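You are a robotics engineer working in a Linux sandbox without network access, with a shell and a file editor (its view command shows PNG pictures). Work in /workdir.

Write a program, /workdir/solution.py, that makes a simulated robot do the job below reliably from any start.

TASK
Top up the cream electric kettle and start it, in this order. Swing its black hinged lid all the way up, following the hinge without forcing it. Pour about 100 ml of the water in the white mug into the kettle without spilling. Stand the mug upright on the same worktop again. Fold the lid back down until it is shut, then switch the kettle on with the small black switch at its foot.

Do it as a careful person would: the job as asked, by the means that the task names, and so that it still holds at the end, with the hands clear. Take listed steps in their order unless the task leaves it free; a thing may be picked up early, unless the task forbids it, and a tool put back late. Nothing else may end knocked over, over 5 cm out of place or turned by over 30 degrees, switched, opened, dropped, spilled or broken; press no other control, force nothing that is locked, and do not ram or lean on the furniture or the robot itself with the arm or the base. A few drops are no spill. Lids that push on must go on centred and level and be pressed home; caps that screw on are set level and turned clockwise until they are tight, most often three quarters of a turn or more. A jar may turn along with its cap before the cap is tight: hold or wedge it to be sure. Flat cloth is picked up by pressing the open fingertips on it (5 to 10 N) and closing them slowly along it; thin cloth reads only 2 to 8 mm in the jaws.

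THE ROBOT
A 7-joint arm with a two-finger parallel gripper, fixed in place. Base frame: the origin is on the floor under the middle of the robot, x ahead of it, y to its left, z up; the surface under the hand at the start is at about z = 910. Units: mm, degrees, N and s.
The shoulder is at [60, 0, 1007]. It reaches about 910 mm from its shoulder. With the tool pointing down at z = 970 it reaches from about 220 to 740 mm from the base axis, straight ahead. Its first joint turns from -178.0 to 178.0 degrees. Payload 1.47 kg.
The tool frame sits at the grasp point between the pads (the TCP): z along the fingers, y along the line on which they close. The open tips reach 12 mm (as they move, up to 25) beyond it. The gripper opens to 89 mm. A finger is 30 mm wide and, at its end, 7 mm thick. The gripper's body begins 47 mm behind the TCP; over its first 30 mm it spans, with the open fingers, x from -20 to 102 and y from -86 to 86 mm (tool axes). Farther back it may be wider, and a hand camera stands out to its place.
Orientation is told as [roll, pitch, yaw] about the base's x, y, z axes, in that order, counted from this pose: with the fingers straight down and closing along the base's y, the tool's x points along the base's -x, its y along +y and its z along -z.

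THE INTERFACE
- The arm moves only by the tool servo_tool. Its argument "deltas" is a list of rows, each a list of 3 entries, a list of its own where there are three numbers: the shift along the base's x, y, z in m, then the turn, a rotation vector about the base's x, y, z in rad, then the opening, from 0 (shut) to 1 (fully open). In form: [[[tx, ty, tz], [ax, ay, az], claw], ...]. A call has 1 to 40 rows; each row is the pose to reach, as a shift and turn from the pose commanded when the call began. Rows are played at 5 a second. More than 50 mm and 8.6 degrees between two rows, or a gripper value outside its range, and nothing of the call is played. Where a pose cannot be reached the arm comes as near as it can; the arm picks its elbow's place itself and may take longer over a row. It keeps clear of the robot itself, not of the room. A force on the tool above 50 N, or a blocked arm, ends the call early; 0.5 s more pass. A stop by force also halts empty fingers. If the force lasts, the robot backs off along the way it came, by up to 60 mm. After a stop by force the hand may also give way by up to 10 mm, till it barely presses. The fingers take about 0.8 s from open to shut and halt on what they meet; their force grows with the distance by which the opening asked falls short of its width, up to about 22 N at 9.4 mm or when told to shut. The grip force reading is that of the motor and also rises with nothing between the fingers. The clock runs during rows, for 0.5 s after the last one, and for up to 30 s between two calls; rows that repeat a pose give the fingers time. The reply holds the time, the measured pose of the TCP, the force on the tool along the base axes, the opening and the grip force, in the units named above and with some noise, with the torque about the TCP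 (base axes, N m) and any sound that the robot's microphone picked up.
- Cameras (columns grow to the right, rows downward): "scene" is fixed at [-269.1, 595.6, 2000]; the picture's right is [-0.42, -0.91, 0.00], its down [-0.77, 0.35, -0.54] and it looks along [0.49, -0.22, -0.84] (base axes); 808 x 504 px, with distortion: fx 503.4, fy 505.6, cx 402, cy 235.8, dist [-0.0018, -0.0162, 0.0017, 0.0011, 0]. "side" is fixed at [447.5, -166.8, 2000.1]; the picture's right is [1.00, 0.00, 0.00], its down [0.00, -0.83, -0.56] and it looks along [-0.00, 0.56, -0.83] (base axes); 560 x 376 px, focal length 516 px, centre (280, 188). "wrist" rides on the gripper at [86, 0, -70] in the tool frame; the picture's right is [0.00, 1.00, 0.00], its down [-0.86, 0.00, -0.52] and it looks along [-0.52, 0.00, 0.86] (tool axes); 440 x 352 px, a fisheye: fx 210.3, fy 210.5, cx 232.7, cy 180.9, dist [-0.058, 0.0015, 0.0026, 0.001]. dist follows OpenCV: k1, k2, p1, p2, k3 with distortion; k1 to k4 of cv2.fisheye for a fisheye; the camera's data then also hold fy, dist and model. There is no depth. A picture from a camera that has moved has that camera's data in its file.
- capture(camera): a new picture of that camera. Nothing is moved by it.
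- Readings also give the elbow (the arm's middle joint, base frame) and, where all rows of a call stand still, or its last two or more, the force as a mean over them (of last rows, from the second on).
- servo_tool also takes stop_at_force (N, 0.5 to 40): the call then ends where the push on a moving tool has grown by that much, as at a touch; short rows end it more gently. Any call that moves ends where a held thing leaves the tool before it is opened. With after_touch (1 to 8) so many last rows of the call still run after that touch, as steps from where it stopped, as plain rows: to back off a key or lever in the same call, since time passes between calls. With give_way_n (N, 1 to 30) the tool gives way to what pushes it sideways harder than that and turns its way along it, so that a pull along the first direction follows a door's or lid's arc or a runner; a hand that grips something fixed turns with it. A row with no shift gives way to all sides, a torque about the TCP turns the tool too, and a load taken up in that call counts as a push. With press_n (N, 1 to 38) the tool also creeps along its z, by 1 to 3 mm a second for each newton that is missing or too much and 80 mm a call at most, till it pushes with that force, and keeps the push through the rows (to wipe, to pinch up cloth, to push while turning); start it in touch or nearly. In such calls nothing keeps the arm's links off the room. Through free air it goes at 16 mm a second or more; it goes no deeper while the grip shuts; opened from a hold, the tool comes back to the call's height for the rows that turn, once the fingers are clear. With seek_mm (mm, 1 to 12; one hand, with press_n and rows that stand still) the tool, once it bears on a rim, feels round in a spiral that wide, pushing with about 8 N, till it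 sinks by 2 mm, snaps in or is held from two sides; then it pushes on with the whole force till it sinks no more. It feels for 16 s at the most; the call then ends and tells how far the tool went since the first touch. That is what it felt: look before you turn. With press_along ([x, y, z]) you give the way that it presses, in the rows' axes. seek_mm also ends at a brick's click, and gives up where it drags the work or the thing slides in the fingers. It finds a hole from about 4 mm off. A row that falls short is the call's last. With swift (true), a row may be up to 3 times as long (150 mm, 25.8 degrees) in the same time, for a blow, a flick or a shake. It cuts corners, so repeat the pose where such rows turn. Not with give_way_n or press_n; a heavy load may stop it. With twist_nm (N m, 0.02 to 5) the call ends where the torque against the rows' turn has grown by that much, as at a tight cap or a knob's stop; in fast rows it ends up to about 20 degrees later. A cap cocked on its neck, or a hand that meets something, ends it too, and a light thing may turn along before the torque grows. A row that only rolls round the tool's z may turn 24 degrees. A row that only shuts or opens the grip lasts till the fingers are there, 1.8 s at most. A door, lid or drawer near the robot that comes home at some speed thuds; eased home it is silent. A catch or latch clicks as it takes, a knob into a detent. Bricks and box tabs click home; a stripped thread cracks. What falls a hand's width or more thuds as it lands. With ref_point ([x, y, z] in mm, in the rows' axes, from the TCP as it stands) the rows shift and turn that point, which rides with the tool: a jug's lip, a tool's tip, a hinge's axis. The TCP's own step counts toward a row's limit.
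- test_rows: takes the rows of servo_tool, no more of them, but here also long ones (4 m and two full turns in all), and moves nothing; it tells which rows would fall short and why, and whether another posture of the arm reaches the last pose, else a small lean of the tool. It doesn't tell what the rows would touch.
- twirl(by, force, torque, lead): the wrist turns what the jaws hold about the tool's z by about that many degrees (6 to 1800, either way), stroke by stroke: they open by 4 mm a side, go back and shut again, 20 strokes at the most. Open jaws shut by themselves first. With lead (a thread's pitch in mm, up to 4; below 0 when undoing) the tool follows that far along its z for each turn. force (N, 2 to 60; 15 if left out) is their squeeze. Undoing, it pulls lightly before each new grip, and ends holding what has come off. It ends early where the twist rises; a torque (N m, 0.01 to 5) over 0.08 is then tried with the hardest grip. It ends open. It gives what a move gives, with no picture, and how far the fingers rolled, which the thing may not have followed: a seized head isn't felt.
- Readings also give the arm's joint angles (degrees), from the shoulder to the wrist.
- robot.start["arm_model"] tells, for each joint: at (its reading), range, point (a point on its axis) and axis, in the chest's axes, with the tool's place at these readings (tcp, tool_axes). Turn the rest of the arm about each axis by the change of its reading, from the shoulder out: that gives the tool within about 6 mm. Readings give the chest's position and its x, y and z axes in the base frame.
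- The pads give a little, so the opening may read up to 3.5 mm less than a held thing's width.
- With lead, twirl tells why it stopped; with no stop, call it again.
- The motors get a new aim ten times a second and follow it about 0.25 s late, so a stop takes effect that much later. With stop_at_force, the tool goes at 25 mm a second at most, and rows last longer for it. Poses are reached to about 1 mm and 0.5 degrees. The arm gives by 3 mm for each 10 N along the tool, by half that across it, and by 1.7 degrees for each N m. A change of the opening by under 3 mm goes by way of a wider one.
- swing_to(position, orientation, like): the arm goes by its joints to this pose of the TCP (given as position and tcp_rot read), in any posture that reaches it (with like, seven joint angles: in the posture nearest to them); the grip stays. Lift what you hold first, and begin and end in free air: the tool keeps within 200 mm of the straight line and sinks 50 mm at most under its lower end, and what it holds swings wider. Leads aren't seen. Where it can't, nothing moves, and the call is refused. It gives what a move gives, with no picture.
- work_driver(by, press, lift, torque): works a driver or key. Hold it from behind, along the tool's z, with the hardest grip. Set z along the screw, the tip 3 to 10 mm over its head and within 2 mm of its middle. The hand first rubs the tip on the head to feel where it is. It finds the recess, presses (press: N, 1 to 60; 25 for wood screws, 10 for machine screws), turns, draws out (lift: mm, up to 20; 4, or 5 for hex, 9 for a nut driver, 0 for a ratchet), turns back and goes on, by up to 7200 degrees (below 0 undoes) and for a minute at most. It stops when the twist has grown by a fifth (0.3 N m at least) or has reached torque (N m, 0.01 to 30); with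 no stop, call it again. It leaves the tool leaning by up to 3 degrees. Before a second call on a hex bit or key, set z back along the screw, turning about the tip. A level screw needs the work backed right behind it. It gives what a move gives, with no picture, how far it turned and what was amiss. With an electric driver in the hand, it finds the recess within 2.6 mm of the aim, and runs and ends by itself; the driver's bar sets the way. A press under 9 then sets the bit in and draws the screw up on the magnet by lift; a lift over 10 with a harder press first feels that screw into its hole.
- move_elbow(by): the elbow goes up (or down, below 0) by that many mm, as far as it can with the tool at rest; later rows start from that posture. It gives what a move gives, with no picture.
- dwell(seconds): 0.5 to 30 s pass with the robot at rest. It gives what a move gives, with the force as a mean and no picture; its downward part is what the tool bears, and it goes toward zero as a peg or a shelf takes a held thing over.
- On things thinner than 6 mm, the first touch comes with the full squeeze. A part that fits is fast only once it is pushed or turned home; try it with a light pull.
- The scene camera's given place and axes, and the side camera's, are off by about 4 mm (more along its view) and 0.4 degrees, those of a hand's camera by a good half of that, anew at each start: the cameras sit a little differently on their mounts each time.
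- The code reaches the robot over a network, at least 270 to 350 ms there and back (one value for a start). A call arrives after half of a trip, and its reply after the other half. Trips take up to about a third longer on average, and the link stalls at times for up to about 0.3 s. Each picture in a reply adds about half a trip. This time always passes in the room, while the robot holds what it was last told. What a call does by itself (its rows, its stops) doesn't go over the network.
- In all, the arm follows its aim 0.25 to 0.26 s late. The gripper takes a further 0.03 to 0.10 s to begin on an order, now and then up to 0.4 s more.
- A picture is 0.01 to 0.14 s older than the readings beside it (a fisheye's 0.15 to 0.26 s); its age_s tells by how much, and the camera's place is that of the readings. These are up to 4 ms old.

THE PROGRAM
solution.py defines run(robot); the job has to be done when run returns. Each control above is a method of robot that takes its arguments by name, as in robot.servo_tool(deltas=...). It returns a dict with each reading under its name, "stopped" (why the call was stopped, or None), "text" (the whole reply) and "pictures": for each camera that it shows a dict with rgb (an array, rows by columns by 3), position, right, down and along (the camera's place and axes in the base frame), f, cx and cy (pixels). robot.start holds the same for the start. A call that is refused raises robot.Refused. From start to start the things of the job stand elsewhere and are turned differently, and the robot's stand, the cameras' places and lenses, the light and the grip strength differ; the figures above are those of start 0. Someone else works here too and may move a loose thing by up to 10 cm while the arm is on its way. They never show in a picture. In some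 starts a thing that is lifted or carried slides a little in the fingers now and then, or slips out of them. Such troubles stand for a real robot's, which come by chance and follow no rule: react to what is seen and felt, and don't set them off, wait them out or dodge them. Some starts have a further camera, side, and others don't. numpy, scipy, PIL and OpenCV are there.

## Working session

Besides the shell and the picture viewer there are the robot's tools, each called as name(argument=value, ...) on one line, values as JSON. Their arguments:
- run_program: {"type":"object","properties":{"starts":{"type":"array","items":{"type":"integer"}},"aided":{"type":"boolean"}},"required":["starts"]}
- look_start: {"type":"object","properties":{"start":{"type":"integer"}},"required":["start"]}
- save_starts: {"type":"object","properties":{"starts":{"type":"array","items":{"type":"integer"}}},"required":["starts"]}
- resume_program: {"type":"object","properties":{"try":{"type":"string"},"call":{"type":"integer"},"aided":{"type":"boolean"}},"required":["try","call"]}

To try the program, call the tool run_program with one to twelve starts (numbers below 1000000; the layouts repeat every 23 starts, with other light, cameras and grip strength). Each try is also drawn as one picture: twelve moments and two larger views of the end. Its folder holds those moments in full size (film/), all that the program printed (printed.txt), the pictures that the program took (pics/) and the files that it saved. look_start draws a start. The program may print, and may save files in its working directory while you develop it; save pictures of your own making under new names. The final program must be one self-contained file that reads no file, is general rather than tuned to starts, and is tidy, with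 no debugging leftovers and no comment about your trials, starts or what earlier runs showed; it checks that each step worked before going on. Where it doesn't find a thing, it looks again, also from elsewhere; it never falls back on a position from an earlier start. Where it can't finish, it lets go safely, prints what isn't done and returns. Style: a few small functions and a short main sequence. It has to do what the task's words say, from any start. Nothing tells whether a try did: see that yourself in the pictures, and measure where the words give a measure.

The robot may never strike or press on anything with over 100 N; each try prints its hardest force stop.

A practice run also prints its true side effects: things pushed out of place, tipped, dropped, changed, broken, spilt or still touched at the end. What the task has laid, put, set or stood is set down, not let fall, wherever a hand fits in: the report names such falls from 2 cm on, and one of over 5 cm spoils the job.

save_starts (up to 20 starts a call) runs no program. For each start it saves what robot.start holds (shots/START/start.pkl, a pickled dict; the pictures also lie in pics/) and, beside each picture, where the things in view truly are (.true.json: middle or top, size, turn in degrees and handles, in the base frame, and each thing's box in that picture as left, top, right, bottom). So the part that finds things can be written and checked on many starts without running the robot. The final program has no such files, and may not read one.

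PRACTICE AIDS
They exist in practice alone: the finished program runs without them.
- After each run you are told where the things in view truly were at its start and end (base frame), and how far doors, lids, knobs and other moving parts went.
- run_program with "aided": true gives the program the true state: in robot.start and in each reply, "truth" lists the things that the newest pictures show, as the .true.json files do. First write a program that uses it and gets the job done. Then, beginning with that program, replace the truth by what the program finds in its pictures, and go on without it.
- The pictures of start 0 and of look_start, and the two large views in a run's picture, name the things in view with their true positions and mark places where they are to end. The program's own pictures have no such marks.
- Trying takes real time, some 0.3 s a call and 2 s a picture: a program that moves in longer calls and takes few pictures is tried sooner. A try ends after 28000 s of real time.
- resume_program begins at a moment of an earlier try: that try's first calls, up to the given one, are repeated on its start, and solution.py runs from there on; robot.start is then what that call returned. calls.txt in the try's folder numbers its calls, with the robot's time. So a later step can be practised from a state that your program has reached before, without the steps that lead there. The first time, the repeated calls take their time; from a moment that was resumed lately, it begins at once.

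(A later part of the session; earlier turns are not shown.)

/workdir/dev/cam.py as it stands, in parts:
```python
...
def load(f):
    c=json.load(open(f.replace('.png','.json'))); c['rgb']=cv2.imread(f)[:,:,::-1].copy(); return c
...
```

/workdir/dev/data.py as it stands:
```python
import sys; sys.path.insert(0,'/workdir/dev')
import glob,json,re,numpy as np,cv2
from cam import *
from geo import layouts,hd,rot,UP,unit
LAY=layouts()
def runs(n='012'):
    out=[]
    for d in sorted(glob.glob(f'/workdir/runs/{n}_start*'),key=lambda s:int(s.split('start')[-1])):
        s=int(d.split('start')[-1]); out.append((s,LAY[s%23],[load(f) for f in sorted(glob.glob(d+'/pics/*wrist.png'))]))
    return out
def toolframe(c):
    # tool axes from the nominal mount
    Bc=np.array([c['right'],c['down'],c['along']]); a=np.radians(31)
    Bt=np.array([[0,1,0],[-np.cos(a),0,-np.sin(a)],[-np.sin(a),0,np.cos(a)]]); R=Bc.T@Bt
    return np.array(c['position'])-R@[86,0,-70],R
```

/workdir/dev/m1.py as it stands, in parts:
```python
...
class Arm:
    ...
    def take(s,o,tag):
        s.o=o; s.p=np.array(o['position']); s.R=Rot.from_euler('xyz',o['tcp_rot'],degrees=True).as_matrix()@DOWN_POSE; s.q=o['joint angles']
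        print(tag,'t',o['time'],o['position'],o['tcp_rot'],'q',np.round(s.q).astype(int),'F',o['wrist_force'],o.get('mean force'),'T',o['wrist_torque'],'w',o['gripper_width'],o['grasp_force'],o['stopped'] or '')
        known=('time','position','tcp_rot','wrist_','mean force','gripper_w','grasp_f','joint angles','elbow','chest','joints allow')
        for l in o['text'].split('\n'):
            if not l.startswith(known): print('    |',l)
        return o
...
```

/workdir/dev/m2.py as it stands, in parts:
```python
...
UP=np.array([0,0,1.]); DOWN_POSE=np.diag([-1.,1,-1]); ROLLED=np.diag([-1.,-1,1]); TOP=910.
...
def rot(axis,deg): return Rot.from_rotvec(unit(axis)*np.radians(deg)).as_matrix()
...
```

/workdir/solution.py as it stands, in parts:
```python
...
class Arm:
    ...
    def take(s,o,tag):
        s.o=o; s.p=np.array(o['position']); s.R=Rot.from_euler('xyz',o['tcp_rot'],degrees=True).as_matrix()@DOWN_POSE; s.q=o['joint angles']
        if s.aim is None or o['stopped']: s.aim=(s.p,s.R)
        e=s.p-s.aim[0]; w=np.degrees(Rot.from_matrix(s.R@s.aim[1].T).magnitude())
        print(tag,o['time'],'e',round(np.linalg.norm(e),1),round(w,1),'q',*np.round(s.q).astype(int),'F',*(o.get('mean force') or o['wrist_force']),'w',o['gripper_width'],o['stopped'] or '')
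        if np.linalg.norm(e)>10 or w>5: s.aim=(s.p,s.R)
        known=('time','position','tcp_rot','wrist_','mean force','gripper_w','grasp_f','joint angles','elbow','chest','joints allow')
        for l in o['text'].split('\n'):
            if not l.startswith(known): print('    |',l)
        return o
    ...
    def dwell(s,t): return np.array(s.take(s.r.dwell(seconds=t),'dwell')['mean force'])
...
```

run_program(starts=[14,62,9], aided=true)

```text
start 14: the program ran to its end; ended at 5 s after 2 calls; force stops 0; side effects: none; picture: runs/016_start14/film.png
truly, at the start (base frame, mm): kettle lid middle [499.0, 534.0, 1125.0], turned to -0.0 degrees (shut 0.0, open 82.0); white mug middle [331.0, 373.0, 957.0], turned -64.0 degrees; kettle middle [518.0, 514.0, 1024.0], turned -45.0 degrees; right wash counter worktop top [361.0, 541.0, 910.0], turned -45.0 degrees; kettle switch middle [467.0, 429.0, 948.0], turned to 0.0 degrees (shut 0.0, open 14.0)
truly, at the end (base frame, mm): kettle lid middle [499.0, 534.0, 1125.0], turned to -0.0 degrees (shut 0.0, open 82.0); white mug middle [331.0, 373.0, 957.0], turned -64.0 degrees; kettle middle [518.0, 514.0, 1024.0], turned -45.0 degrees; right wash counter worktop top [361.0, 541.0, 910.0], turned -45.0 degrees; kettle switch middle [467.0, 429.0, 948.0], turned to 0.0 degrees (shut 0.0, open 14.0); teaspoon middle [410.0, 226.0, 917.0], turned 45.0 degrees; kettle base middle [496.0, 536.0, 921.0], turned -45.0 degrees; striped dish cloth middle [137.0, 530.0, 911.0]
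truly, parts that move: kettle lid turns from 0 (shut) to 82 (open) degrees: -0 at the start, -0 to -0 on the way, -0 at the end; kettle switch turns from 0 (shut) to 14 (open) degrees: 0 at the start, 0 to 0 on the way, 0 at the end
start 0.0 e 0.0 0.0 q 25 28 125 53 -34 138 -54 F 0.1 0.7 -0.1 w 88.9 
swing 3.6 e 0.0 0.0 q 48 -32 7 113 -3 58 10 F 0.8 0.5 0.1 w 88.9 
elbow 4.7 e 0.4 0.2 q 48 -32 7 113 -3 58 10 F 0.7 -0.4 -0.3 w 88.9 
    | out of reach, approached as far as the arm can: row 1

start 62: the program ran to its end; ended at 5 s after 2 calls; force stops 0; side effects: none; picture: runs/016_start62/film.png
truly, at the start (base frame, mm): kettle lid middle [464.0, 499.0, 1125.0], turned to -0.0 degrees (shut 0.0, open 82.0); white mug middle [225.0, 302.0, 957.0], turned -85.0 degrees; kettle middle [483.0, 479.0, 1024.0], turned -45.0 degrees; right wash counter worktop top [325.0, 506.0, 910.0], turned -45.0 degrees; kettle switch middle [432.0, 393.0, 948.0], turned to 0.0 degrees (shut 0.0, open 14.0)
truly, at the end (base frame, mm): kettle lid middle [464.0, 499.0, 1125.0], turned to -0.0 degrees (shut 0.0, open 82.0); white mug middle [225.0, 302.0, 957.0], turned -85.0 degrees; kettle middle [483.0, 479.0, 1024.0], turned -45.0 degrees; right wash counter worktop top [325.0, 506.0, 910.0], turned -45.0 degrees; kettle switch middle [432.0, 393.0, 948.0], turned to 0.0 degrees (shut 0.0, open 14.0); teaspoon middle [375.0, 191.0, 917.0], turned 45.0 degrees; kettle base middle [461.0, 501.0, 921.0], turned -45.0 degrees; striped dish cloth middle [101.0, 495.0, 911.0]
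truly, parts that move: kettle lid turns from 0 (shut) to 82 (open) degrees: -0 at the start, -0 to -0 on the way, -0 at the end; kettle switch turns from 0 (shut) to 14 (open) degrees: 0 at the start, 0 to 0 on the way, 0 at the end
start 0.0 e 0.0 0.0 q 22 24 122 54 -30 136 -56 F 0.4 0.0 -0.7 w 88.7 
swing 3.3 e 0.0 0.0 q 48 -41 7 118 -3 61 11 F 0.6 0.0 -0.2 w 88.7 
elbow 4.5 e 0.2 0.1 q 48 -41 7 118 -3 61 11 F 0.0 0.2 -0.3 w 88.7 
    | out of reach, approached as far as the arm can: row 1

start 9: the program ran to its end; ended at 5 s after 2 calls; force stops 0; side effects: none; picture: runs/016_start9/film.png
truly, at the start (base frame, mm): kettle lid middle [731.0, 24.0, 1125.0], turned to -0.0 degrees (shut 0.0, open 82.0); white mug middle [405.0, 54.0, 957.0], turned 128.0 degrees; kettle middle [730.0, -4.0, 1024.0], turned -90.0 degrees; right wash counter worktop top [638.0, 127.0, 910.0], turned -90.0 degrees; kettle switch middle [633.0, -28.0, 948.0], turned to 0.0 degrees (shut 0.0, open 14.0)
truly, at the end (base frame, mm): kettle lid middle [731.0, 24.0, 1125.0], turned to -0.0 degrees (shut 0.0, open 82.0); white mug middle [405.0, 54.0, 957.0], turned 128.0 degrees; kettle middle [730.0, -4.0, 1024.0], turned -90.0 degrees; right wash counter worktop top [638.0, 127.0, 910.0], turned -90.0 degrees; kettle switch middle [633.0, -28.0, 948.0], turned to 0.0 degrees (shut 0.0, open 14.0); teaspoon middle [450.0, -130.0, 917.0], turned 0.0 degrees; kettle base middle [730.0, 28.0, 921.0], turned -90.0 degrees; striped dish cloth middle [472.0, 278.0, 911.0]
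truly, parts that move: kettle lid turns from 0 (shut) to 82 (open) degrees: -0 at the start, -0 to -0 on the way, -0 at the end; kettle switch turns from 0 (shut) to 14 (open) degrees: 0 at the start, 0 to 0 on the way, 0 at the end
start 0.0 e 0.0 0.0 q -121 -42 32 61 42 149 122 F -0.1 0.4 -0.1 w 88.8 
swing 3.3 e 0.0 0.0 q 1 -37 3 116 -1 59 4 F 0.0 -0.6 -0.3 w 88.8 
elbow 4.4 e 0.4 0.1 q 1 -37 3 116 -1 59 4 F -0.2 0.0 0.1 w 88.8 
    | out of reach, approached as far as the arm can: row 1
```

```bash
mkdir -p /workdir/src; cd /workdir; cat > src/a_geo.py <<'E'
"""Top up the kettle from the mug and switch it on.

Lengths are in mm, angles in degrees, forces in N. A pose is a 4 x 4 matrix. A thing's place is
(x, y, z, yaw): the point where its axis meets the worktop, and the way its handle points.
Things are found by laying their known outlines over the pictures.
"""
import itertools

import cv2
import numpy as np
from scipy.ndimage import map_coordinates
from scipy.spatial.transform import Rotation

WORKTOP = 910.0                 # first guess at the worktop's height
AMOUNT = 100.0                  # ml to pour
SHUT, OPEN = 0.0, 82.0          # the lid's stops
HINGE = np.array([61.5, 0, 215])    # these four are in the kettle's frame
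KNOB = np.array([-13.5, 0, 238])
PADDLE = (115, -60, 42)         # radius, bearing and height of the switch's paddle
READY = np.array([-50, -200, 0, 70])    # the place from which the mug is lifted to pour
KNOB_WIDTH, MUG_WIDTH = 23.5, 78.0
MUG_HEIGHT, MUG_FLOOR, MUG_BORE = 95.0, 6.0, 34.0


class Trouble(Exception):
    """A step did not work, and trying again did not help."""


# ---------------------------------------------------------------- geometry

def shift(x=0, y=0, z=0):
    pose = np.eye(4)
    pose[:3, 3] = x, y, z
    return pose


def turn(axes, angles):
    pose = np.eye(4)
    pose[:3, :3] = Rotation.from_euler(axes, angles, degrees=True).as_matrix()
    return pose


def hand(bearing, dip):
    """The tool pointing along a bearing and down by dip, jaws level, camera on top."""
    return turn("z", bearing) @ turn("y", 90 + dip) @ turn("z", 180)


def frame(place):
    return shift(*place[:3]) @ turn("z", place[3])


def hinged(angle):
    return shift(*HINGE) @ turn("y", angle) @ shift(*-HINGE)


def moved(pose, points):
    return np.asarray(points) @ pose[:3, :3].T + pose[:3, 3]


def placed(points, places):
    """The points of a thing at one place, or at each of many."""
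    x, y, z, yaw = np.moveaxis(np.asarray(places, float)[..., None, :], -1, 0)
    cos, sin = np.cos(np.radians(yaw)), np.sin(np.radians(yaw))
    a, b, c = points.T
    return np.stack([x + cos * a - sin * b, y + sin * a + cos * b, z + c], -1)


def wrap(angle):
    return (angle + 180) % 360 - 180


def gap(one, other):
    return np.linalg.norm(one[:2] - other[:2])


def grid(*axes):
    return np.array(np.meshgrid(*axes), float).reshape(len(axes), -1).T


def arc(radius, height, first=0, last=360, pieces=18):
    angles = np.radians(np.linspace(first, last, pieces + 1))
    return np.column_stack([radius * np.cos(angles), radius * np.sin(angles), 0 * angles + height])


def line(corners, pieces):
    corners = np.array(corners, float)
    run = np.r_[0, np.cumsum(np.linalg.norm(np.diff(corners, axis=0), axis=1))]
    return np.column_stack([np.interp(np.linspace(0, run[-1], pieces + 1), run, c) for c in corners.T])


# ---------------------------------------------------------------- outlines
# An outline is a list of (curve, radius): the right-hand edge of a tube of that radius round
# the curve. Seen from the camera, each curve keeps the darker side on its left.

def tube(curve, radius):
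    return [(curve, radius), (curve[::-1], radius)]


def finger_outline(width):
    y = width / 2
    edge = line([[15, y + 7, -3], [15, y + 7, 12], [15, y + 2, 12], [13, y, 11.5],
                 [-14.5, y, 11.5], [-14.5, y, -14]], 30)
    return [(edge[::-1], 0), (edge * [1, -1, 1], 0)]


def lid_outline(angle):
    return [(moved(hinged(angle), arc(56.3, 215, *span, 12)), 2) for span in ((25, 130), (-130, -25))]


KETTLE_ROUND = [(arc(56, 214, pieces=14), 2), (arc(83, 8, pieces=14), 7), (arc(79, 33, 360, 0, 10), 0)]
KETTLE_BODY = [
    (line([[-45, 30, 213], [-73, 5, 213]], 5), 0), (line([[-73, -5, 213], [-45, -30, 213]], 5), 0),
    (arc(83, 9, -180, -75, 12), 7), (arc(83, 9, -45, -5, 5), 7),
    (arc(79.5, 34, -10, -50, 5), 0), (arc(79.5, 34, -70, -170, 12), 0),
    (moved(turn("z", PADDLE[1]), line([[102, -11, 39], [123, -11, 39], [123, 11, 39], [102, 11, 39]], 12)), 2),
    *tube(line([[76, 0, 198], [104, 0, 197], [118, 0, 188], [122, 0, 171], [124, 0, 81], [116, 0, 63],
                [92, 0, 58]], 20), 10.5)]
MUG_RIM = [(arc(35.5, 94), 0)]
MUG_HANDLE = tube(line([[43, 0, 75], [56, 0, 76], [66, 0, 68], [68, 0, 54], [61, 0, 37], [50, 0, 26],
                        [42, 0, 22]], 14), 6.3)


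# ---------------------------------------------------------------- seeing

class View:
    """A picture with its camera, which may be moved by a known error along its own axes."""

    def __init__(self, shot, error=(0, 0, 0)):
        self.shot = shot
        self.axes = np.array([shot["right"], shot["down"], shot["along"]])
        self.eye = shot["position"] + np.array(error) @ self.axes
        self.rgb = np.asarray(shot["rgb"], np.float32)
        self.grey = cv2.GaussianBlur(self.rgb.mean(2), (0, 0), 0.7)

    def pixels(self, points):
        """Rows and columns at which the points appear."""
        x, y, z = np.moveaxis((points - self.eye) @ self.axes.T, -1, 0)
        k = self.shot.get("dist", [0] * 5)
        if self.shot.get("model") == "fisheye":
            aside = np.hypot(x, y) + 1e-9
            angle = np.minimum(np.arctan2(aside, z), 1.6)
            scale = angle * np.polyval([*k[::-1], 1], angle ** 2) / aside
            x, y = x * scale, y * scale
        else:
            x, y = x / np.maximum(z, 1), y / np.maximum(z, 1)
            r2 = np.minimum(x * x + y * y, 2)
            scale = np.polyval([k[4], k[1], k[0], 1], r2)
            x, y = (x * scale + 2 * k[2] * x * y + k[3] * (r2 + 2 * x * x),
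                    y * scale + 2 * k[3] * x * y + k[2] * (r2 + 2 * y * y))
        return self.shot.get("fy", self.shot["f"]) * y + self.shot["cy"], self.shot["f"] * x + self.shot["cx"]

    def read(self, points, image):
        return map_coordinates(image, self.pixels(points), order=1, mode="nearest")

    def steps(self, outline, places, reach):
        """For each place and each piece of the outline: the rise in brightness across it."""
        first = placed(np.vstack([curve[:-1] for curve, _ in outline]), places)
        last = placed(np.vstack([curve[1:] for curve, _ in outline]), places)
        radius = np.vstack([np.full((len(curve) - 1, 1), r) for curve, r in outline])
        middle = (first + last) / 2
        out = np.cross(last - first, self.eye - middle)
        out /= np.linalg.norm(out, axis=-1, keepdims=True)
        return (self.read(middle + (radius + reach) * out, self.grey)
                - self.read(middle + (radius - reach) * out, self.grey))


def match(views, outline, places, reach, contrast=60):
    """How well the outline lies on dark-to-light edges in the views: 1 at best."""
    return np.mean([np.tanh(v.steps(outline, places, reach) / contrast).mean(-1) for v in views], 0)


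def refine(score, guess, steps, finest=1.2):
    """Climb score(places, reach) from a guess in shrinking steps; give the place and its score."""
    offsets = np.array(list(itertools.product(*[(-s, 0, s) if s else (0,) for s in steps])))
    for size in 0.78 ** np.arange(14):
        places = guess + offsets * size
        scores = score(places, finest + 1.3 * size * steps[0])
        guess = places[scores.argmax()]
    return guess, scores.max()


def best(score, places, *details):
    scores = score(places, *details)
    return places[scores.argmax()], scores.max()


def camera_error(view, tool, width):
    """Where the hand's camera truly sits, told by where the open fingers appear."""
    fingers = [(moved(tool, curve), r) for curve, r in finger_outline(width)]
    offset, score = refine(lambda at, reach: match([view], fingers, at, reach, 150), np.zeros(4), (2, 2, 2, 0), 0.5)
    return -view.axes @ offset[:3], score


def fit_kettle(views, guess, lid):
    outline = KETTLE_BODY + lid_outline(lid)
    return refine(lambda at, reach: match(views, outline, at, reach, 150), guess, (4, 4, 2, 3))


def spot_kettle(views):
    """Search all the worktop within reach for the kettle: its round parts first, then its handle."""
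    def roundness(places, reach):
        return match(views, KETTLE_ROUND, places, reach)

    places = grid(np.arange(-950, 950, 16), np.arange(-950, 950, 16), WORKTOP, 0)
    places = places[np.abs(np.hypot(places[:, 0], places[:, 1]) - 650) < 300]
    place, score = best(roundness, places, 12)
    place, _ = refine(roundness, place, (6, 6, 0, 0), 4)
    places = grid(*place[:3], np.arange(-180, 180, 4))
    return places[match(views, KETTLE_BODY, places, 6).argmax()], score
E
cat > dev/b1.py <<'E'
from data import *
import pickle,time
from types import SimpleNamespace
S={}; exec(open('src/a_geo.py').read(),S); globals().update({k:v for k,v in S.items() if not k.startswith('__')})
np.set_printoptions(precision=1,suppress=True,linewidth=170)
if __name__=='__main__':
  D=[];E=[]
  for s in range(80):
    st=pickle.load(open(f'shots/{s}/start.pkl','rb')); L=LAY[s%23]; T=np.r_[L[0],L[1]]
    tool=shift(*st['position'])@turn('xyz',st['tcp_rot'])@turn('y',180)
    d,sc=camera_error(View(st['pictures']['wrist']),tool,st['gripper_width']); D.append([*d,sc])
    t=time.time(); r=[]
    for names in(list(st['pictures']),['scene','wrist'],['scene']):
        p,sc=spot_kettle([View(st['pictures'][n]) for n in names]); r+=[gap(p,T),abs(wrap(p[3]-T[3])),sc]
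    E.append(r)
  D=np.array(D); np.set_printoptions(precision=2); print(np.percentile(D[:,3],[0,10,50,90])); g=D[D[:,3]>np.median(D[:,3])*.8]; print(len(g),g.mean(0),g.std(0)); print(np.max(E,0),np.min(E,0),time.time()-t)
E
python dev/b1.py
```

```text
[0.   0.01 0.03 0.06]
44 [-1.4   1.18  0.16  0.05] [6.79 2.76 4.34 0.02]
[ 15.88  91.     0.58  20.82  91.     0.59  25.08 147.     0.64] [0.9  1.   0.39 0.92 1.   0.36 0.83 1.   0.43] 2.636800527572632
```

```bash
cd /workdir; python - <<'E'
s=open('src/a_geo.py').read()
s=s.replace("return [(edge[::-1], 0), (edge * [1, -1, 1], 0)]","return [(edge, 0), (edge[::-1] * [1, -1, 1], 0)]")
s=s.replace('''    place, _ = refine(roundness, place, (6, 6, 0, 0), 4)
    places = grid(*place[:3], np.arange(-180, 180, 4))
    return places[match(views, KETTLE_BODY, places, 6).argmax()], score''','''    places = place + grid(range(-24, 25, 8), range(-24, 25, 8), 0, range(-180, 180, 6))
    return places[match(views, KETTLE_BODY + lid_outline(SHUT), places, 7).argmax()], score''')
open('src/a_geo.py','w').write(s)
E
python dev/b1.py
```

```text
[0.26 0.31 0.37 0.43]
76 [0.42 0.28 0.85 0.38] [1.37 1.52 2.4  0.04]
[ 11.29   3.     0.58  14.89   6.     0.59  22.68 147.     0.64] [1.47 0.   0.39 1.47 0.   0.36 2.15 0.   0.43] 3.5290415287017822
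```

```bash
cd /workdir; python - <<'E'
s=open('src/a_geo.py').read()
s=s.replace('''    places = place + grid(range(-24, 25, 8), range(-24, 25, 8), 0, range(-180, 180, 6))
''','''    places = place + grid(range(-24, 25, 8), range(-24, 25, 8), 0, bearing(place) + np.arange(-160, -19, 5))
''')
s=s.replace('''def gap(one, other):''','''def bearing(place):
    """The direction in which a place lies from the arm's shoulder."""
    return np.degrees(np.arctan2(place[1] - SHOULDER[1], place[0] - SHOULDER[0]))


def gap(one, other):''')
s=s.replace('''def hand(bearing, dip):
    """The tool pointing along a bearing and down by dip, jaws level, camera on top."""
    return turn("z", bearing)''','''def hand(heading, dip):
    """The tool pointing along a heading and down by dip, jaws level, camera on top."""
    return turn("z", heading)''')
s=s.replace('''AMOUNT = 100.0 ''','''SHOULDER = (60, 0)
AMOUNT = 100.0 ''')
s=s.replace("MUG_RIM = [(arc(35.5, 94), 0)]","MUG_RIM, MUG_WATER = [(arc(35.5, 94), 0)], [(arc(33.8, 0), 0)]")
s+='''

def lid_angle(view, kettle):
    """How far the lid stands open. The bare opening looks like a shut lid, so a raised lid comes first."""
    def fit(angle):
        return np.abs(np.tanh(view.steps(lid_outline(angle), kettle, 2.5) / 60)).mean()

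    raised = max(np.arange(12, OPEN + 6, 1.0), key=fit)
    return raised if fit(raised) > 0.55 else max(np.arange(-3, 12, 0.5), key=fit)


def mug_match(views, fills, reach):
    """A fill is (x, y, z, water level): the mug is told by its dark water and bright rim."""
    water = fills + fills[:, 3:] * [0, 0, 1, 0]
    return (2 * match(views, MUG_WATER, water, reach, 30) + match(views, MUG_RIM, fills, min(reach, 2), 15)) / 3


def spot_mug(view, kettle):
    spots = moved(frame(kettle), grid(range(-300, 300, 5), range(-480, -60, 5), 0))
    return best(lambda at: mug_match([view], at, 4), np.column_stack([spots, np.full(len(spots), MUG_HEIGHT / 2)]))


def fit_mug(views, guess):
    return refine(lambda at, reach: mug_match(views, at, reach), guess, (3, 3, 0, 4 * (len(views) > 1)))


def handle_yaw(views, foot):
    """The way the mug's handle points, and by how much that beats any other way."""
    yaws = np.arange(-180, 180, 3)
    places = grid(*foot, yaws)
    points = placed(np.vstack([(curve[1:] + curve[:-1]) / 2 for curve, _ in MUG_HANDLE]), places) - foot
    scores = 0
    for view in views:
        sight = view.eye - foot - points
        to_rim = sight * (MUG_HEIGHT - points[..., 2:]) / sight[..., 2:]
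        in_sight = np.all([np.linalg.norm((points + k * to_rim)[..., :2], axis=-1) > 45
                           for k in np.linspace(0, 1, 6)], 0)
        edges = np.tanh(np.abs(view.steps(MUG_HANDLE, places, 1.5)) / 10)
        scores = scores + ((edges - 0.45) * in_sight).mean(-1)
    yaw = yaws[scores.argmax()]
    return yaw, scores.max() - scores[np.abs(wrap(yaws - yaw)) > 25].max()
'''
open('src/a_geo.py','w').write(s)
E
cat > dev/b2.py <<'E'
from b1 import *
E=[];F=[]
for s,L,V in runs():
    K,ky,M,h=L; T=np.r_[K,ky]; p,R=toolframe(V[1]); tool=np.eye(4); tool[:3,:3]=R; tool[:3,3]=p
    d,sc=camera_error(View(V[1]),tool,88.8); W=[View(v,d) for v in V]; t=time.time()
    k1,s1=fit_kettle(W[1:2],T+[9,-8,0,5],0); k2,s2=fit_kettle(W[1:3],k1,0); t=time.time()-t
    loc=lambda p,T:np.r_[rot(UP,ky).T@(p-T)[:3],(p-T)[3]]
    E.append([loc(k1,T),loc(k2,T)])
    b,sb=spot_mug(W[1],k2); m,sm=fit_mug(W[3:6],b); y,mg=handle_yaw(W[3:6],m[:3]); m2,s6=fit_mug(W[6:7],m); F.append([loc(m,np.r_[M,0]),loc(m2,np.r_[M,0])])
    print(s,'cal %.2f'%sc,loc(k1,T),'%.2f'%s1,loc(k2,T),'%.2f %.2fs'%(s2,t),'lid',lid_angle(W[1],k1),'mug %.2f'%sb,F[-1][0],'%.2f'%sm,F[-1][1][:2],'%.2f'%s6,wrap(y-h),'%.2f'%mg)
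print(np.mean(E,0),np.std(E,0),np.mean(F,0),np.std(F,0),sep='\n')
L=LAY[0]; T=np.r_[L[0],L[1]]
for n in('006','120','122','025','136'):
    v=View(load(f'runs/008_start0/pics/{n}_wrist.png'))
    k,sc=fit_kettle([v],T+[3,3,0,2],82 if n in('120','122','025') else 0); print(n,k-T,round(sc,2),lid_angle(v,k),[round(np.abs(np.tanh(v.steps(lid_outline(a),k,2.5)/60)).mean(),2) for a in(0,3,12,30,50,70,76,79,82,85)])
E
python dev/b2.py | sed 's/np.float[0-9]*//g'
```

```text
1 cal 0.51 [-0.4 -2.3 -0.9 -0.1] 0.30 [-0.5 -0.9 -1.2 -0.2] 0.28 0.26s lid 0.0 mug 0.88 [-0.5 -0.5 -1.2 49. ] 0.57 [-1.5 -0.2] 0.36 -1.0 0.31
2 cal 0.42 [-0.5 -1.5 -1.   0.2] 0.24 [-1.  -0.6 -1.   0.1] 0.24 0.26s lid 0.0 mug 0.79 [-0.4 -0.4 -1.  47.7] 0.55 [-1.5 -1. ] 0.41 -2.0 0.51
3 cal 0.47 [-0.3 -0.6 -1.5  0.2] 0.28 [-0.3  0.2 -1.4 -0. ] 0.27 0.21s lid 0.0 mug 0.89 [-0.1  0.5 -1.4 50.6] 0.55 [-1.2  0.1] 0.36 2.0 0.55
4 cal 0.46 [-1.3 -1.8 -1.   0.1] 0.26 [-0.9 -0.5 -1.2 -0. ] 0.26 0.25s lid 0.0 mug 0.85 [ 0.6 -0.6 -1.2 48.8] 0.58 [-1.1  0.1] 0.35 1.0 0.42
6 cal 0.56 [-1.4 -1.3 -0.6  0.1] 0.32 [-1.4 -0.3 -0.6 -0. ] 0.32 0.30s lid 0.0 mug 0.87 [-0.6 -0.2 -0.6 49.4] 0.55 [-2.9  0.6] 0.34 1.0 0.38
8 cal 0.55 [-1.9 -1.3 -2.4  0. ] 0.32 [-1.8 -1.4 -0.9 -0.2] 0.30 0.19s lid 0.5 mug 0.90 [-0.2 -1.7 -0.9 49.7] 0.57 [-0.6 -1.5] 0.40 -2.0 0.46
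9 cal 0.50 [-1.1 -1.4 -0.2  0.1] 0.30 [-1.1 -0.3 -0.7 -0.1] 0.31 0.30s lid 0.0 mug 0.89 [ 0.1 -0.9 -0.7 49. ] 0.61 [-0.3 -0.8] 0.38 -2.0 0.41
14 cal 0.49 [-0.4 -0.4 -1.1  0.4] 0.27 [-0.4  0.5 -0.9  0.2] 0.26 0.21s lid 0.0 mug 0.93 [ 0.1  0.2 -0.9 49.4] 0.60 [0.4 0.8] 0.47 -2.0 0.55
20 cal 0.42 [0.2 1.2 0.5 0.4] 0.23 [-0.1  1.5  0.4  0.2] 0.23 0.21s lid 0.0 mug 0.73 [ 0.4  0.6  0.4 47.4] 0.51 [-0.2  0. ] 0.41 1.0 0.62
22 cal 0.50 [-0.7 -1.9 -1.5 -0.1] 0.28 [-0.4 -0.2 -1.8 -0.1] 0.27 0.41s lid 0.0 mug 0.91 [ 0.7 -0.5 -1.8 49.3] 0.57 [ 0.4 -1.7] 0.37 2.0 0.45
26 cal 0.48 [-1.6 -2.7 -1.8  0.2] 0.28 [-1.  -1.  -1.6 -0.1] 0.28 0.21s lid 0.0 mug 0.91 [-1.2 -0.3 -1.6 48.4] 0.57 [-1.  -0.5] 0.45 2.0 0.65
32 cal 0.45 [ 0.2 -2.  -1.2 -0.1] 0.27 [ 0.1 -1.4 -1.1 -0.3] 0.26 0.21s lid 0.0 mug 0.84 [ 0.7 -1.1 -1.1 49.7] 0.57 [-1.7 -0. ] 0.34 -2.0 0.37
[[-0.7 -1.3 -1.1  0.1]
 [-0.7 -0.4 -1.  -0. ]]
[[0.7 1.  0.7 0.2]
 [0.5 0.8 0.6 0.1]]
[[-0.  -0.4 -1.  49. ]
 [-0.9 -0.3 -1.  49. ]]
[[0.6 0.6 0.6 0.9]
 [0.9 0.7 0.6 0.9]]
006 [-0.1  1.1 -3.8  0.1] 0.23 0.0 [(0.79), (0.65), (0.29), (0.11), (0.07), (0.09), (0.1), (0.1), (0.12), (0.05)]
120 [ 0.4  1.1 -3.2 -0.4] 0.15 -3.0 [(0.36), (0.31), (0.04), (0.06), (0.09), (0.25), (0.45), (0.35), (0.14), (0.31)]
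122 [ 0.5  1.8  1.5 -0.3] 0.19 83.0 [(0.25), (0.26), (0.23), (0.16), (0.16), (0.36), (0.5), (0.68), (0.74), (0.7)]
025 [ 0.6  1.6  1.5 -0.3] 0.19 82.0 [(0.22), (0.23), (0.21), (0.14), (0.16), (0.35), (0.51), (0.68), (0.73), (0.67)]
136 [-1.2  2.5 -2.  -0.4] 0.25 0.0 [(0.79), (0.72), (0.34), (0.17), (0.06), (0.08), (0.06), (0.07), (0.1), (0.1)]
```

```bash
cd /workdir; python - <<'E'
s=open('src/a_geo.py').read()
a=s.index('KETTLE_BODY = ['); b=s.index('MUG_RIM, MUG_WATER')
s=s[:a]+'''KETTLE_BODY = [
    (line([[-45, 30, 212], [-73, 5, 212]], 5), 0), (line([[-73, -5, 212], [-45, -30, 212]], 5), 0),
    (arc(83, 8, -180, -75, 12), 7), (arc(83, 8, -45, -5, 5), 7),
    (arc(79.5, 33, -10, -50, 5), 0), (arc(79.5, 33, -70, -170, 12), 0),
    (moved(turn("z", PADDLE[1]), line([[102, -11, 38], [123, -11, 38], [123, 11, 38], [102, 11, 38]], 12)), 2),
    *tube(line([[76, 0, 197], [104, 0, 196], [118, 0, 187], [122, 0, 170], [124, 0, 80], [116, 0, 62],
                [92, 0, 57]], 20), 10.5)]
'''+s[b:]
s=s.replace("arc(56.3, 215, *span, 12)","arc(56.3, 214, *span, 12)")
s=s.replace("return np.abs(np.tanh(view.steps(lid_outline(angle), kettle, 2.5) / 60)).mean()","return match([view], lid_outline(angle), kettle, 2.5)")
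s=s.replace("fit(raised) > 0.55","fit(raised) > 0.5")
open('src/a_geo.py','w').write(s)
E
cat > src/b_arm.py <<'E'


# ---------------------------------------------------------------- the arm

class Arm:
    """The robot, moved by poses. `aim` is the pose last commanded, `pose` the one last read."""

    def __init__(self, robot):
        self.robot = robot
        self.opening = 1.0
        self.camera_error = np.zeros(3)
        self.mug_down_at = None     # while the mug is held: the pose that stands it on the worktop
        self.note(robot.start)

    def note(self, reply, aim=None):
        self.reply = reply
        self.pose = shift(*reply["position"]) @ turn("xyz", reply["tcp_rot"]) @ turn("y", 180)
        self.width = reply["gripper_width"]
        self.arrived = aim is not None and not reply["stopped"] and np.abs(aim - self.pose).max() < 10
        self.aim = aim if self.arrived else self.pose

    def rows(self, poses, **options):
        deltas = [[((pose - self.aim)[:3, 3] / 1000).tolist(), rotation_between(self.aim, pose).tolist(),
                   self.opening] for pose in poses]
        self.note(self.robot.servo_tool(deltas=deltas, **options), poses[-1])

    def move(self, *poses, opening=None, step=40, swivel=8.2, **options):
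        """Go through the poses, at most step mm and swivel degrees a row; say whether the arm got there."""
        self.opening = self.opening if opening is None else opening
        path = [pose for pair in zip((self.aim, *poses), poses) for pose in between(*pair, step, swivel)]
        path.append(path[-1])
        for first in range(0, len(path), 40):
            self.rows(path[first:first + 40], **options)
            if not self.arrived:
                break
        return self.arrived

    def go(self, *poses, **options):
        if not self.move(*poses, **options):
            raise Trouble(self.reply["stopped"] or "a pose is out of reach")

    def settle(self):
        """Make up what the tool still lacks of its aim."""
        aim = self.aim
        lack = (aim - self.pose)[:3, 3]
        if np.linalg.norm(lack) > 1:
            self.move(shift(*lack) @ aim)
            self.aim = aim

    def grip(self, opening):
        self.move(self.aim, opening=opening)

    def load(self, seconds):
        """The weight that the tool bears."""
        self.note(self.robot.dwell(seconds=seconds), self.aim)
        return -self.reply["mean force"][2]

    def heard(self, sound):
        return sound in self.reply["text"]

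    def look(self, camera="wrist"):
        shot = self.robot.capture(camera=camera)["pictures"][camera]
        return View(shot, self.camera_error * (camera == "wrist"))

    def look_from(self, *poses, **options):
        self.go(*poses, **options)
        return self.look()

    def swing(self, pose):
        """Go to a pose in free air, ending with the elbow up and the wrist unwound."""
        angles = Rotation.from_matrix((pose @ turn("y", 180))[:3, :3]).as_euler("xyz", degrees=True)
        posture = [bearing(pose[:3, 3]), -37, 0, 116, 0, 60, 0]
        try:
            self.note(self.robot.swing_to(position=pose[:3, 3].tolist(), orientation=angles.tolist(), like=posture), pose)
        except self.robot.Refused:
            wound = self.reply["joint angles"][6]
            self.go(self.aim @ turn("z", -wound / 2), self.aim @ turn("z", -wound))
            self.note(self.robot.move_elbow(by=300))
            self.go(pose)
            self.note(self.robot.move_elbow(by=300))


def rotation_between(first, last):
    return Rotation.from_matrix(last[:3, :3] @ first[:3, :3].T).as_rotvec()


def between(first, last, step, swivel):
    """Evenly spaced poses after first, up to last."""
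    way, twist = (last - first)[:3, 3], rotation_between(first, last)
    count = int(max(np.linalg.norm(way) / step, np.degrees(np.linalg.norm(twist)) / swivel)) + 1
    for k in np.arange(1, count + 1) / count:
        pose = shift(*way * k) @ first
        pose[:3, :3] = Rotation.from_rotvec(twist * k).as_matrix() @ first[:3, :3]
        yield pose


def raised(pose, height):
    return shift(z=height) @ pose


def backed(pose, distance):
    return pose @ shift(z=-distance)
E
cat > src/c_job.py <<'E'


# ---------------------------------------------------------------- the kettle

def overview(kettle, aside=0):
    """The pose from which the hand's camera sees the kettle and the worktop before it."""
    return frame(kettle) @ shift(aside, -260, 370) @ hand(90, 48)


def search_kettle(arm, views):
    """Where the kettle roughly stands; if the views do not show it, look round with the hand."""
    for heading in (45, 0, -45, 90, None):
        place, score = spot_kettle(views)
        if score > 0.3:
            return place
        if heading is not None:
            arm.swing(shift(*SHOULDER, WORKTOP + 420) @ turn("z", heading) @ shift(400) @ hand(0, 48))
            views = [arm.look(), arm.look("scene")]
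    raise Trouble("the kettle is not in sight")


def find_kettle(arm, guess):
    """Go to the overview and measure the kettle's place from there."""
    for _ in range(3):
        arm.go(overview(guess), opening=1)
        view = arm.look()
        kettle, score = fit_kettle([view], guess, SHUT)
        if score > 0.13:
            return kettle, view
        guess = search_kettle(arm, [view, arm.look("scene")])
    raise Trouble("the kettle cannot be measured")


def get_ready(arm):
    """Bring the arm before the kettle, and check the hand's camera against the fingers."""
    views = [View(shot) for shot in arm.robot.start["pictures"].values()]
    arm.go(raised(arm.aim, max(WORKTOP + 400 - arm.aim[2, 3], 0)), opening=1)
    guess = search_kettle(arm, views)
    arm.swing(overview(guess))
    arm.load(0.5)
    error, score = camera_error(arm.look(), arm.pose, arm.width)
    if score > 0.2:
        arm.camera_error = error
    return guess


def knob_grip(kettle, angle):
    return frame(kettle) @ hinged(angle) @ shift(*KNOB) @ hand(100, 32) @ shift(9.5, 0, -13.5)


def look_at_lid(arm, kettle, angle):
    """From just behind the knob, as it is expected, measure the kettle and its lid."""
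    view = arm.look_from(backed(knob_grip(kettle, angle), 90), opening=0.5, step=30)
    kettle, score = fit_kettle([view], kettle, angle)
    return kettle, lid_angle(view, kettle), score


def swing_lid(arm, kettle, angle, goal):
    """Take the lid by its knob round the hinge, from about angle to goal."""
    kettle, _ = find_kettle(arm, kettle)
    for _ in range(5):
        expected = angle
        kettle, angle, score = look_at_lid(arm, kettle, angle)
        if score < 0.12:
            kettle, _ = find_kettle(arm, kettle)
        elif abs(angle - goal) < 3:
            return kettle
        elif abs(angle - expected) < 4:
            angle = carry_knob(arm, kettle, expected, goal)
    raise Trouble("the lid does not follow")


def carry_knob(arm, kettle, angle, goal):
    """Grip the knob, follow the hinge to just beyond goal and let go; give the angle reached."""
    grip = knob_grip(kettle, angle)
    arm.go(backed(grip, 25), step=20)
    if arm.move(grip, step=4, stop_at_force=5):
        arm.settle()
        arm.grip(0.3)
        arm.grip(0.2)
        if abs(arm.width - KNOB_WIDTH) < 3:
            angles = np.linspace(angle, goal + np.sign(goal - angle), 32)
            path = [knob_grip(kettle, a) for a in angles]
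            arm.move(*path, stop_at_force=12)
            angle = np.clip(angles[np.argmin([np.abs(pose - arm.pose).max() for pose in path])], SHUT, OPEN)
        arm.grip(0.5)
    arm.go(backed(arm.aim, 30), step=10)
    return angle


def switch_glow(view, kettle):
    """The brightest spot on the paddle, whose lamp lights when the kettle is on."""
    radius, heading, height = PADDLE
    spots = moved(frame(kettle) @ turn("z", heading), grid(radius + np.arange(-11, 3), range(-5, 6), height - 4))
    return view.read(spots, view.rgb[..., 2]).max()


def switch_on(arm, kettle):
    radius, heading, height = PADDLE
    over_paddle = turn("z", heading) @ shift(radius, 0, height) @ hand(180, 48) @ shift(15, 0, -23)
    for _ in range(3):
        kettle, _ = find_kettle(arm, kettle)
        watch = raised(backed(frame(kettle) @ over_paddle, 120), 40)
        view = arm.look_from(watch, opening=0)
        kettle, score = fit_kettle([view], kettle, SHUT)
        touch = frame(kettle) @ over_paddle
        arm.go(raised(touch, 15), step=20)
        arm.go(raised(touch, 2), step=4)
        arm.settle()
        for depth in (6, 8, 10, 12):
            pressed = arm.move(raised(touch, -depth), step=1.2, stop_at_force=6)
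            clicked = arm.heard("click")
            if clicked or not pressed:
                break
        arm.go(raised(touch, 25), step=10)
        if switch_glow(arm.look_from(watch, step=25), kettle) > switch_glow(view, kettle) + 30 or clicked:
            return arm.go(overview(kettle))
    raise Trouble("the switch does not stay on")


# ---------------------------------------------------------------- the mug

def find_mug(arm, kettle, guess=None):
    """Measure the mug from three sides; give its place and the level of its water."""
    for aside in (0, 0, 130, -130, 0):
        if guess is None:
            guess, score = spot_mug(arm.look_from(overview(kettle, aside), opening=1), kettle)
            if score < 0.55:
                guess = None
                continue
        toward = shift(*guess[:3]) @ turn("z", bearing(guess))
        views = [arm.look_from(toward @ shift(*at) @ hand(0, dip), opening=1)
                 for at, dip in (((-70, 110, 180), 72), ((-70, -110, 180), 72), ((-50, 0, 170), 65))]
        fill, score = fit_mug(views, guess)
        yaw, margin = handle_yaw(views, fill[:3])
        if score > 0.42 and margin > 0.1:
            return np.r_[fill[:3], yaw], fill[3]
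        guess = None
    raise Trouble("the mug is not in sight")


def top_grip(kettle, mug, goal):
    """The grip from above that misses the handle, keeps off the kettle and winds the wrist least."""
    corners = np.array([[0, 86, 0], [0, -86, 0], [105, 15, 0], [105, -15, 0]])

    def cost(offset):
        yaws = [(place, place[3] + offset) for place in (mug, goal)]
        room = min(gap(corner, kettle) for place, yaw in yaws for corner in placed(corners, [*place[:3], yaw]))
        return sum(abs(wrap(yaw - bearing(place))) for place, yaw in yaws) + 20 * max(95 - room, 0)

    return shift(z=73) @ hand(min([*range(-40, 41, 5), *range(140, 221, 5)], key=cost), 90)


def spin(foot, first, last, height):
    """Poses of the tool pointing down over a spot while it turns from one heading to another."""
    return [shift(*foot[:3]) @ shift(z=height) @ hand(h, 90) for h in np.linspace(first, last, 5)[1:]]


def take_mug(arm, grip):
    """Shut the jaws at the grip and lift a little; say whether the mug came along."""
    arm.settle()
    arm.grip(0)
    if abs(arm.width - MUG_WIDTH) < 5:
        arm.mug_down_at = grip
        arm.move(raised(grip, 18), step=5)
    return holds_mug(arm)


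def holds_mug(arm):
    if abs(arm.width - MUG_WIDTH) > 5:
        arm.mug_down_at = None
    return arm.mug_down_at is not None


def stand_mug(arm):
    """Lower the mug till the worktop takes it, and let go."""
    if holds_mug(arm):
        arm.move(raised(arm.mug_down_at, -6), step=1.3, stop_at_force=4)
        arm.mug_down_at = None
    arm.grip(1)


def shift_mug(arm, kettle, mug, level, goal):
    """Take the mug from above and stand it at the goal. What came of it is left to the next look."""
    grip = top_grip(kettle, mug, goal)
    offset = np.degrees(np.arctan2(grip[1, 0], grip[0, 0]))
    ahead = bearing(mug)
    first, last = (ahead + wrap(place[3] + offset - ahead) for place in (mug, goal))
    view = arm.look_from(*spin(mug, ahead, first, 170), raised(frame(mug) @ grip, 55))
    fill, score = fit_mug([view], np.r_[mug[:3], level])
    if score > 0.27 and gap(fill, mug) < 5:
        pose = frame(mug) @ grip
        if arm.move(pose, step=5, stop_at_force=5) and take_mug(arm, pose):
            if arm.move(*spin(goal, first, first, 91)[:1], *spin(goal, first, last, 91), step=14, swivel=6):
                arm.mug_down_at = frame(goal) @ grip
            else:
                arm.mug_down_at = raised(arm.aim, -18)
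        stand_mug(arm)
    above = raised(arm.aim, mug[2] + 175 - arm.aim[2, 3])
    arm.go(above, step=20)
    heading = ahead + wrap(np.degrees(np.arctan2(above[1, 0], above[0, 0])) - ahead)
    arm.go(*spin(above[:3, 3], heading, ahead, 0))


def ready_mug(arm, kettle):
    """Get the mug to stand where, and as, the hand can take it from the side."""
    goal = np.r_[moved(frame(kettle), READY[:3]), kettle[3] + READY[3]]
    guess = None
    for _ in range(5):
        mug, level = find_mug(arm, kettle, guess)
        if gap(mug, goal) < 20 and abs(wrap(mug[3] - goal[3])) < 15:
            return mug, level
        shift_mug(arm, kettle, mug, level, goal)
        guess = np.r_[arm.aim[:2, 3], mug[2], level]
    raise Trouble("the mug cannot be set ready")


SIDE_GRIP = shift(-6, 0, 70) @ hand(0, 36) @ turn("z", 180)     # the camera goes underneath


def side_way(stance):
    """The way from above the mug to just behind the side grip."""
    behind = backed(stance @ SIDE_GRIP, 80)
    return [stance @ shift(-20, 0, 200) @ hand(150, 90), raised(behind, 50), behind]


def leave_mug(arm, stance):
    arm.go(backed(arm.aim, 80), step=12)
    arm.go(*side_way(stance)[1::-1], stance @ shift(-20, 0, 230) @ hand(40, 90))


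def lift_mug(arm, kettle):
    """Take the mug from the side; give the frame in which it stood, and its level."""
    for _ in range(4):
        mug, level = ready_mug(arm, kettle)
        stance = frame(np.r_[mug[:3], kettle[3] + 50])
        arm.look_from(*side_way(stance))
        if arm.move(stance @ SIDE_GRIP, step=5, stop_at_force=5) and take_mug(arm, stance @ SIDE_GRIP):
            arm.look()
            arm.move(raised(stance @ SIDE_GRIP, 200), step=14)
            if holds_mug(arm):
                return stance, level
        stand_mug(arm)
        leave_mug(arm, stance)
    raise Trouble("the mug does not stay in the fingers")


def tilted(kettle, tilt):
    """The tool's pose with the mug's lip over the kettle's opening, clear of the raised lid."""
    tilts = (30, 48, 56, 65, 76, 88)
    lips = ((-35, -70, 320), (-14, -6, 281), (-12, 3, 263), (-11, 6, 253), (-11, 6, 248), (-11, 6, 251))
    lip = [np.interp(tilt, tilts, c) for c in zip(*lips)]
    return (frame(kettle) @ shift(*lip) @ turn("z", -40) @ turn("y", tilt)
            @ shift(-37, 0, -MUG_HEIGHT) @ turn("z", 65) @ SIDE_GRIP)


def tilt_leaving(volume):
    """The tilt at which the mug holds no more than that many ml."""
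    tilts = np.arange(88, 20, -0.5)
    x = np.arange(0.5, 2 * MUG_BORE)
    depths = np.maximum(MUG_HEIGHT - MUG_FLOOR - np.tan(np.radians(tilts))[:, None] * x, 0)
    return np.interp(volume, depths @ (2 * np.sqrt(x * (2 * MUG_BORE - x))) / 1000, tilts)


def pour(arm, kettle, level):
    """Tip the mug briskly, since a trickle would run down its wall, and weigh what went out."""
    volume = np.pi * MUG_BORE ** 2 * (level - MUG_FLOOR) / 1000
    poised = min(48, tilt_leaving(volume) - 5)
    arm.go(tilted(kettle, 30), tilted(kettle, poised), step=14, swivel=2.5)
    arm.look()
    full = arm.load(10)
    left = volume - AMOUNT
    for _ in range(2):
        peak = min(tilt_leaving(left) + 7, 88)
        rising = [tilted(kettle, tilt) for tilt in np.linspace(poised, peak, 5)]
        arm.go(*rising[1:], *rising[-1:] * 3, *rising[::-1], swivel=8.5)
        arm.load(1)
        poured = (full - arm.load(10)) / 0.00981
        if poured > AMOUNT - 25:
            break
        left -= AMOUNT - poured
    return poured


def put_mug_back(arm, kettle, stance):
    grip = arm.mug_down_at
    arm.go(tilted(kettle, 30), raised(grip, 200), raised(grip, 22), step=18, swivel=3.5)
    stand_mug(arm)
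    leave_mug(arm, stance)


def run(robot):
    arm = Arm(robot)
    kettle = get_ready(arm)
    kettle = swing_lid(arm, kettle, SHUT, OPEN)
    stance, level = lift_mug(arm, kettle)
    pour(arm, kettle, level)
    put_mug_back(arm, kettle, stance)
    kettle = swing_lid(arm, kettle, OPEN, SHUT)
    switch_on(arm, kettle)
E
cat > dev/hook.py <<'E'


# ---- development hook
import inspect as _insp, time as _time, sys as _sys, traceback as _tb
_log=open('log.txt','w',buffering=1); _st={'n':0,'truth':{}}
def _f(x):
    if isinstance(x,(tuple,list)): return '('+' '.join(map(_f,x))+')'
    if isinstance(x,np.ndarray): return str(np.round(x[:3,3] if x.shape==(4,4) else x,1).tolist()).replace(',','')
    if isinstance(x,(float,np.floating)): return '%.2f'%x
    if isinstance(x,View): return 'view'
    return str(x)
def _who(): return '/'.join([f.function for f in _insp.stack(0)[2:9] if f.function not in('rows','move','go','note','w','run','_run','<module>','_run_code','_run_module_as_main')][:2][::-1])
_note=Arm.note
def _n(self,reply,aim=None):
    _note(self,reply,aim); e=np.zeros(3) if aim is None else (self.pose-aim)[:3,3]
    known=('time','position','tcp_rot','wrist_','mean force','gripper_w','grasp_f','joint angles','elbow','chest','joints allow')
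    print('#%d'%_st['n'],_who(),reply['time'],'e',_f(e),'q',*np.round(reply['joint angles']).astype(int),'F',*(reply.get('mean force') or reply['wrist_force']),'T',*reply['wrist_torque'],'w',reply['gripper_width'],reply['stopped'] or '',*['|'+l for l in reply['text'].split('\n') if not l.startswith(known)],file=_log); _st['n']+=1
Arm.note=_n
_look=Arm.look
def _l(self,camera='wrist'):
    o=self.robot.capture(camera=camera); T={t['name']:t for t in o.get('truth',[])}; s=''
    if 'white mug' in T:
        m=T['white mug']; _st['mug']=m; s+=' MUG '+_f(np.array(m['centre'])-[18*np.cos(np.radians(m['yaw'])),18*np.sin(np.radians(m['yaw'])),47])+' %s'%m['yaw']+' in tool '+_f(moved(np.linalg.inv(self.pose),m['centre']))+' '+str({k:v for k,v in m.items() if k not in('name','centre','yaw','box','size','handles')})
    if 'kettle' in T:
        m=T['kettle']; s+=' KET '+_f(np.array(m['centre'])-[31.5*np.cos(np.radians(m['yaw'])),31.5*np.sin(np.radians(m['yaw'])),114])+' %s'%m['yaw']
    print('#%d'%_st['n'],'look',camera,s,file=_log); _st['n']+=1
    v=View(o['pictures'][camera],self.camera_error*(camera=='wrist')); _st.setdefault('views',[]).append((_st['n']-1,_who(),self.pose,self.camera_error,o['pictures'][camera],T))
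    return v
Arm.look=_l
def _wrap(name):
    f=globals()[name]
    def w(*a,**k):
        r=f(*a,**k); print('    ',name,'->',_f(r),file=_log); return r
    globals()[name]=w
for _name in 'spot_kettle camera_error fit_kettle lid_angle spot_mug fit_mug handle_yaw switch_glow carry_knob pour tilt_leaving fit_side in_hand'.split():
    if _name in globals(): _wrap(_name)
_run=run
def run(robot):
    try: _run(robot)
    except Exception: print(_tb.format_exc()[-700:]); _tb.print_exc(file=_log)
    finally:
        import pickle; pickle.dump(_st.get('views'),open('views.pkl','wb'))
E
cat > mk.sh <<'E'
cd /workdir; cat src/a_geo.py src/b_arm.py src/c_job.py > solution.py; [ "$1" = final ] || cat dev/hook.py >> solution.py; python -m py_compile solution.py && wc -l solution.py; rm -rf __pycache__
E
sh mk.sh
```

```text
699 solution.py
```

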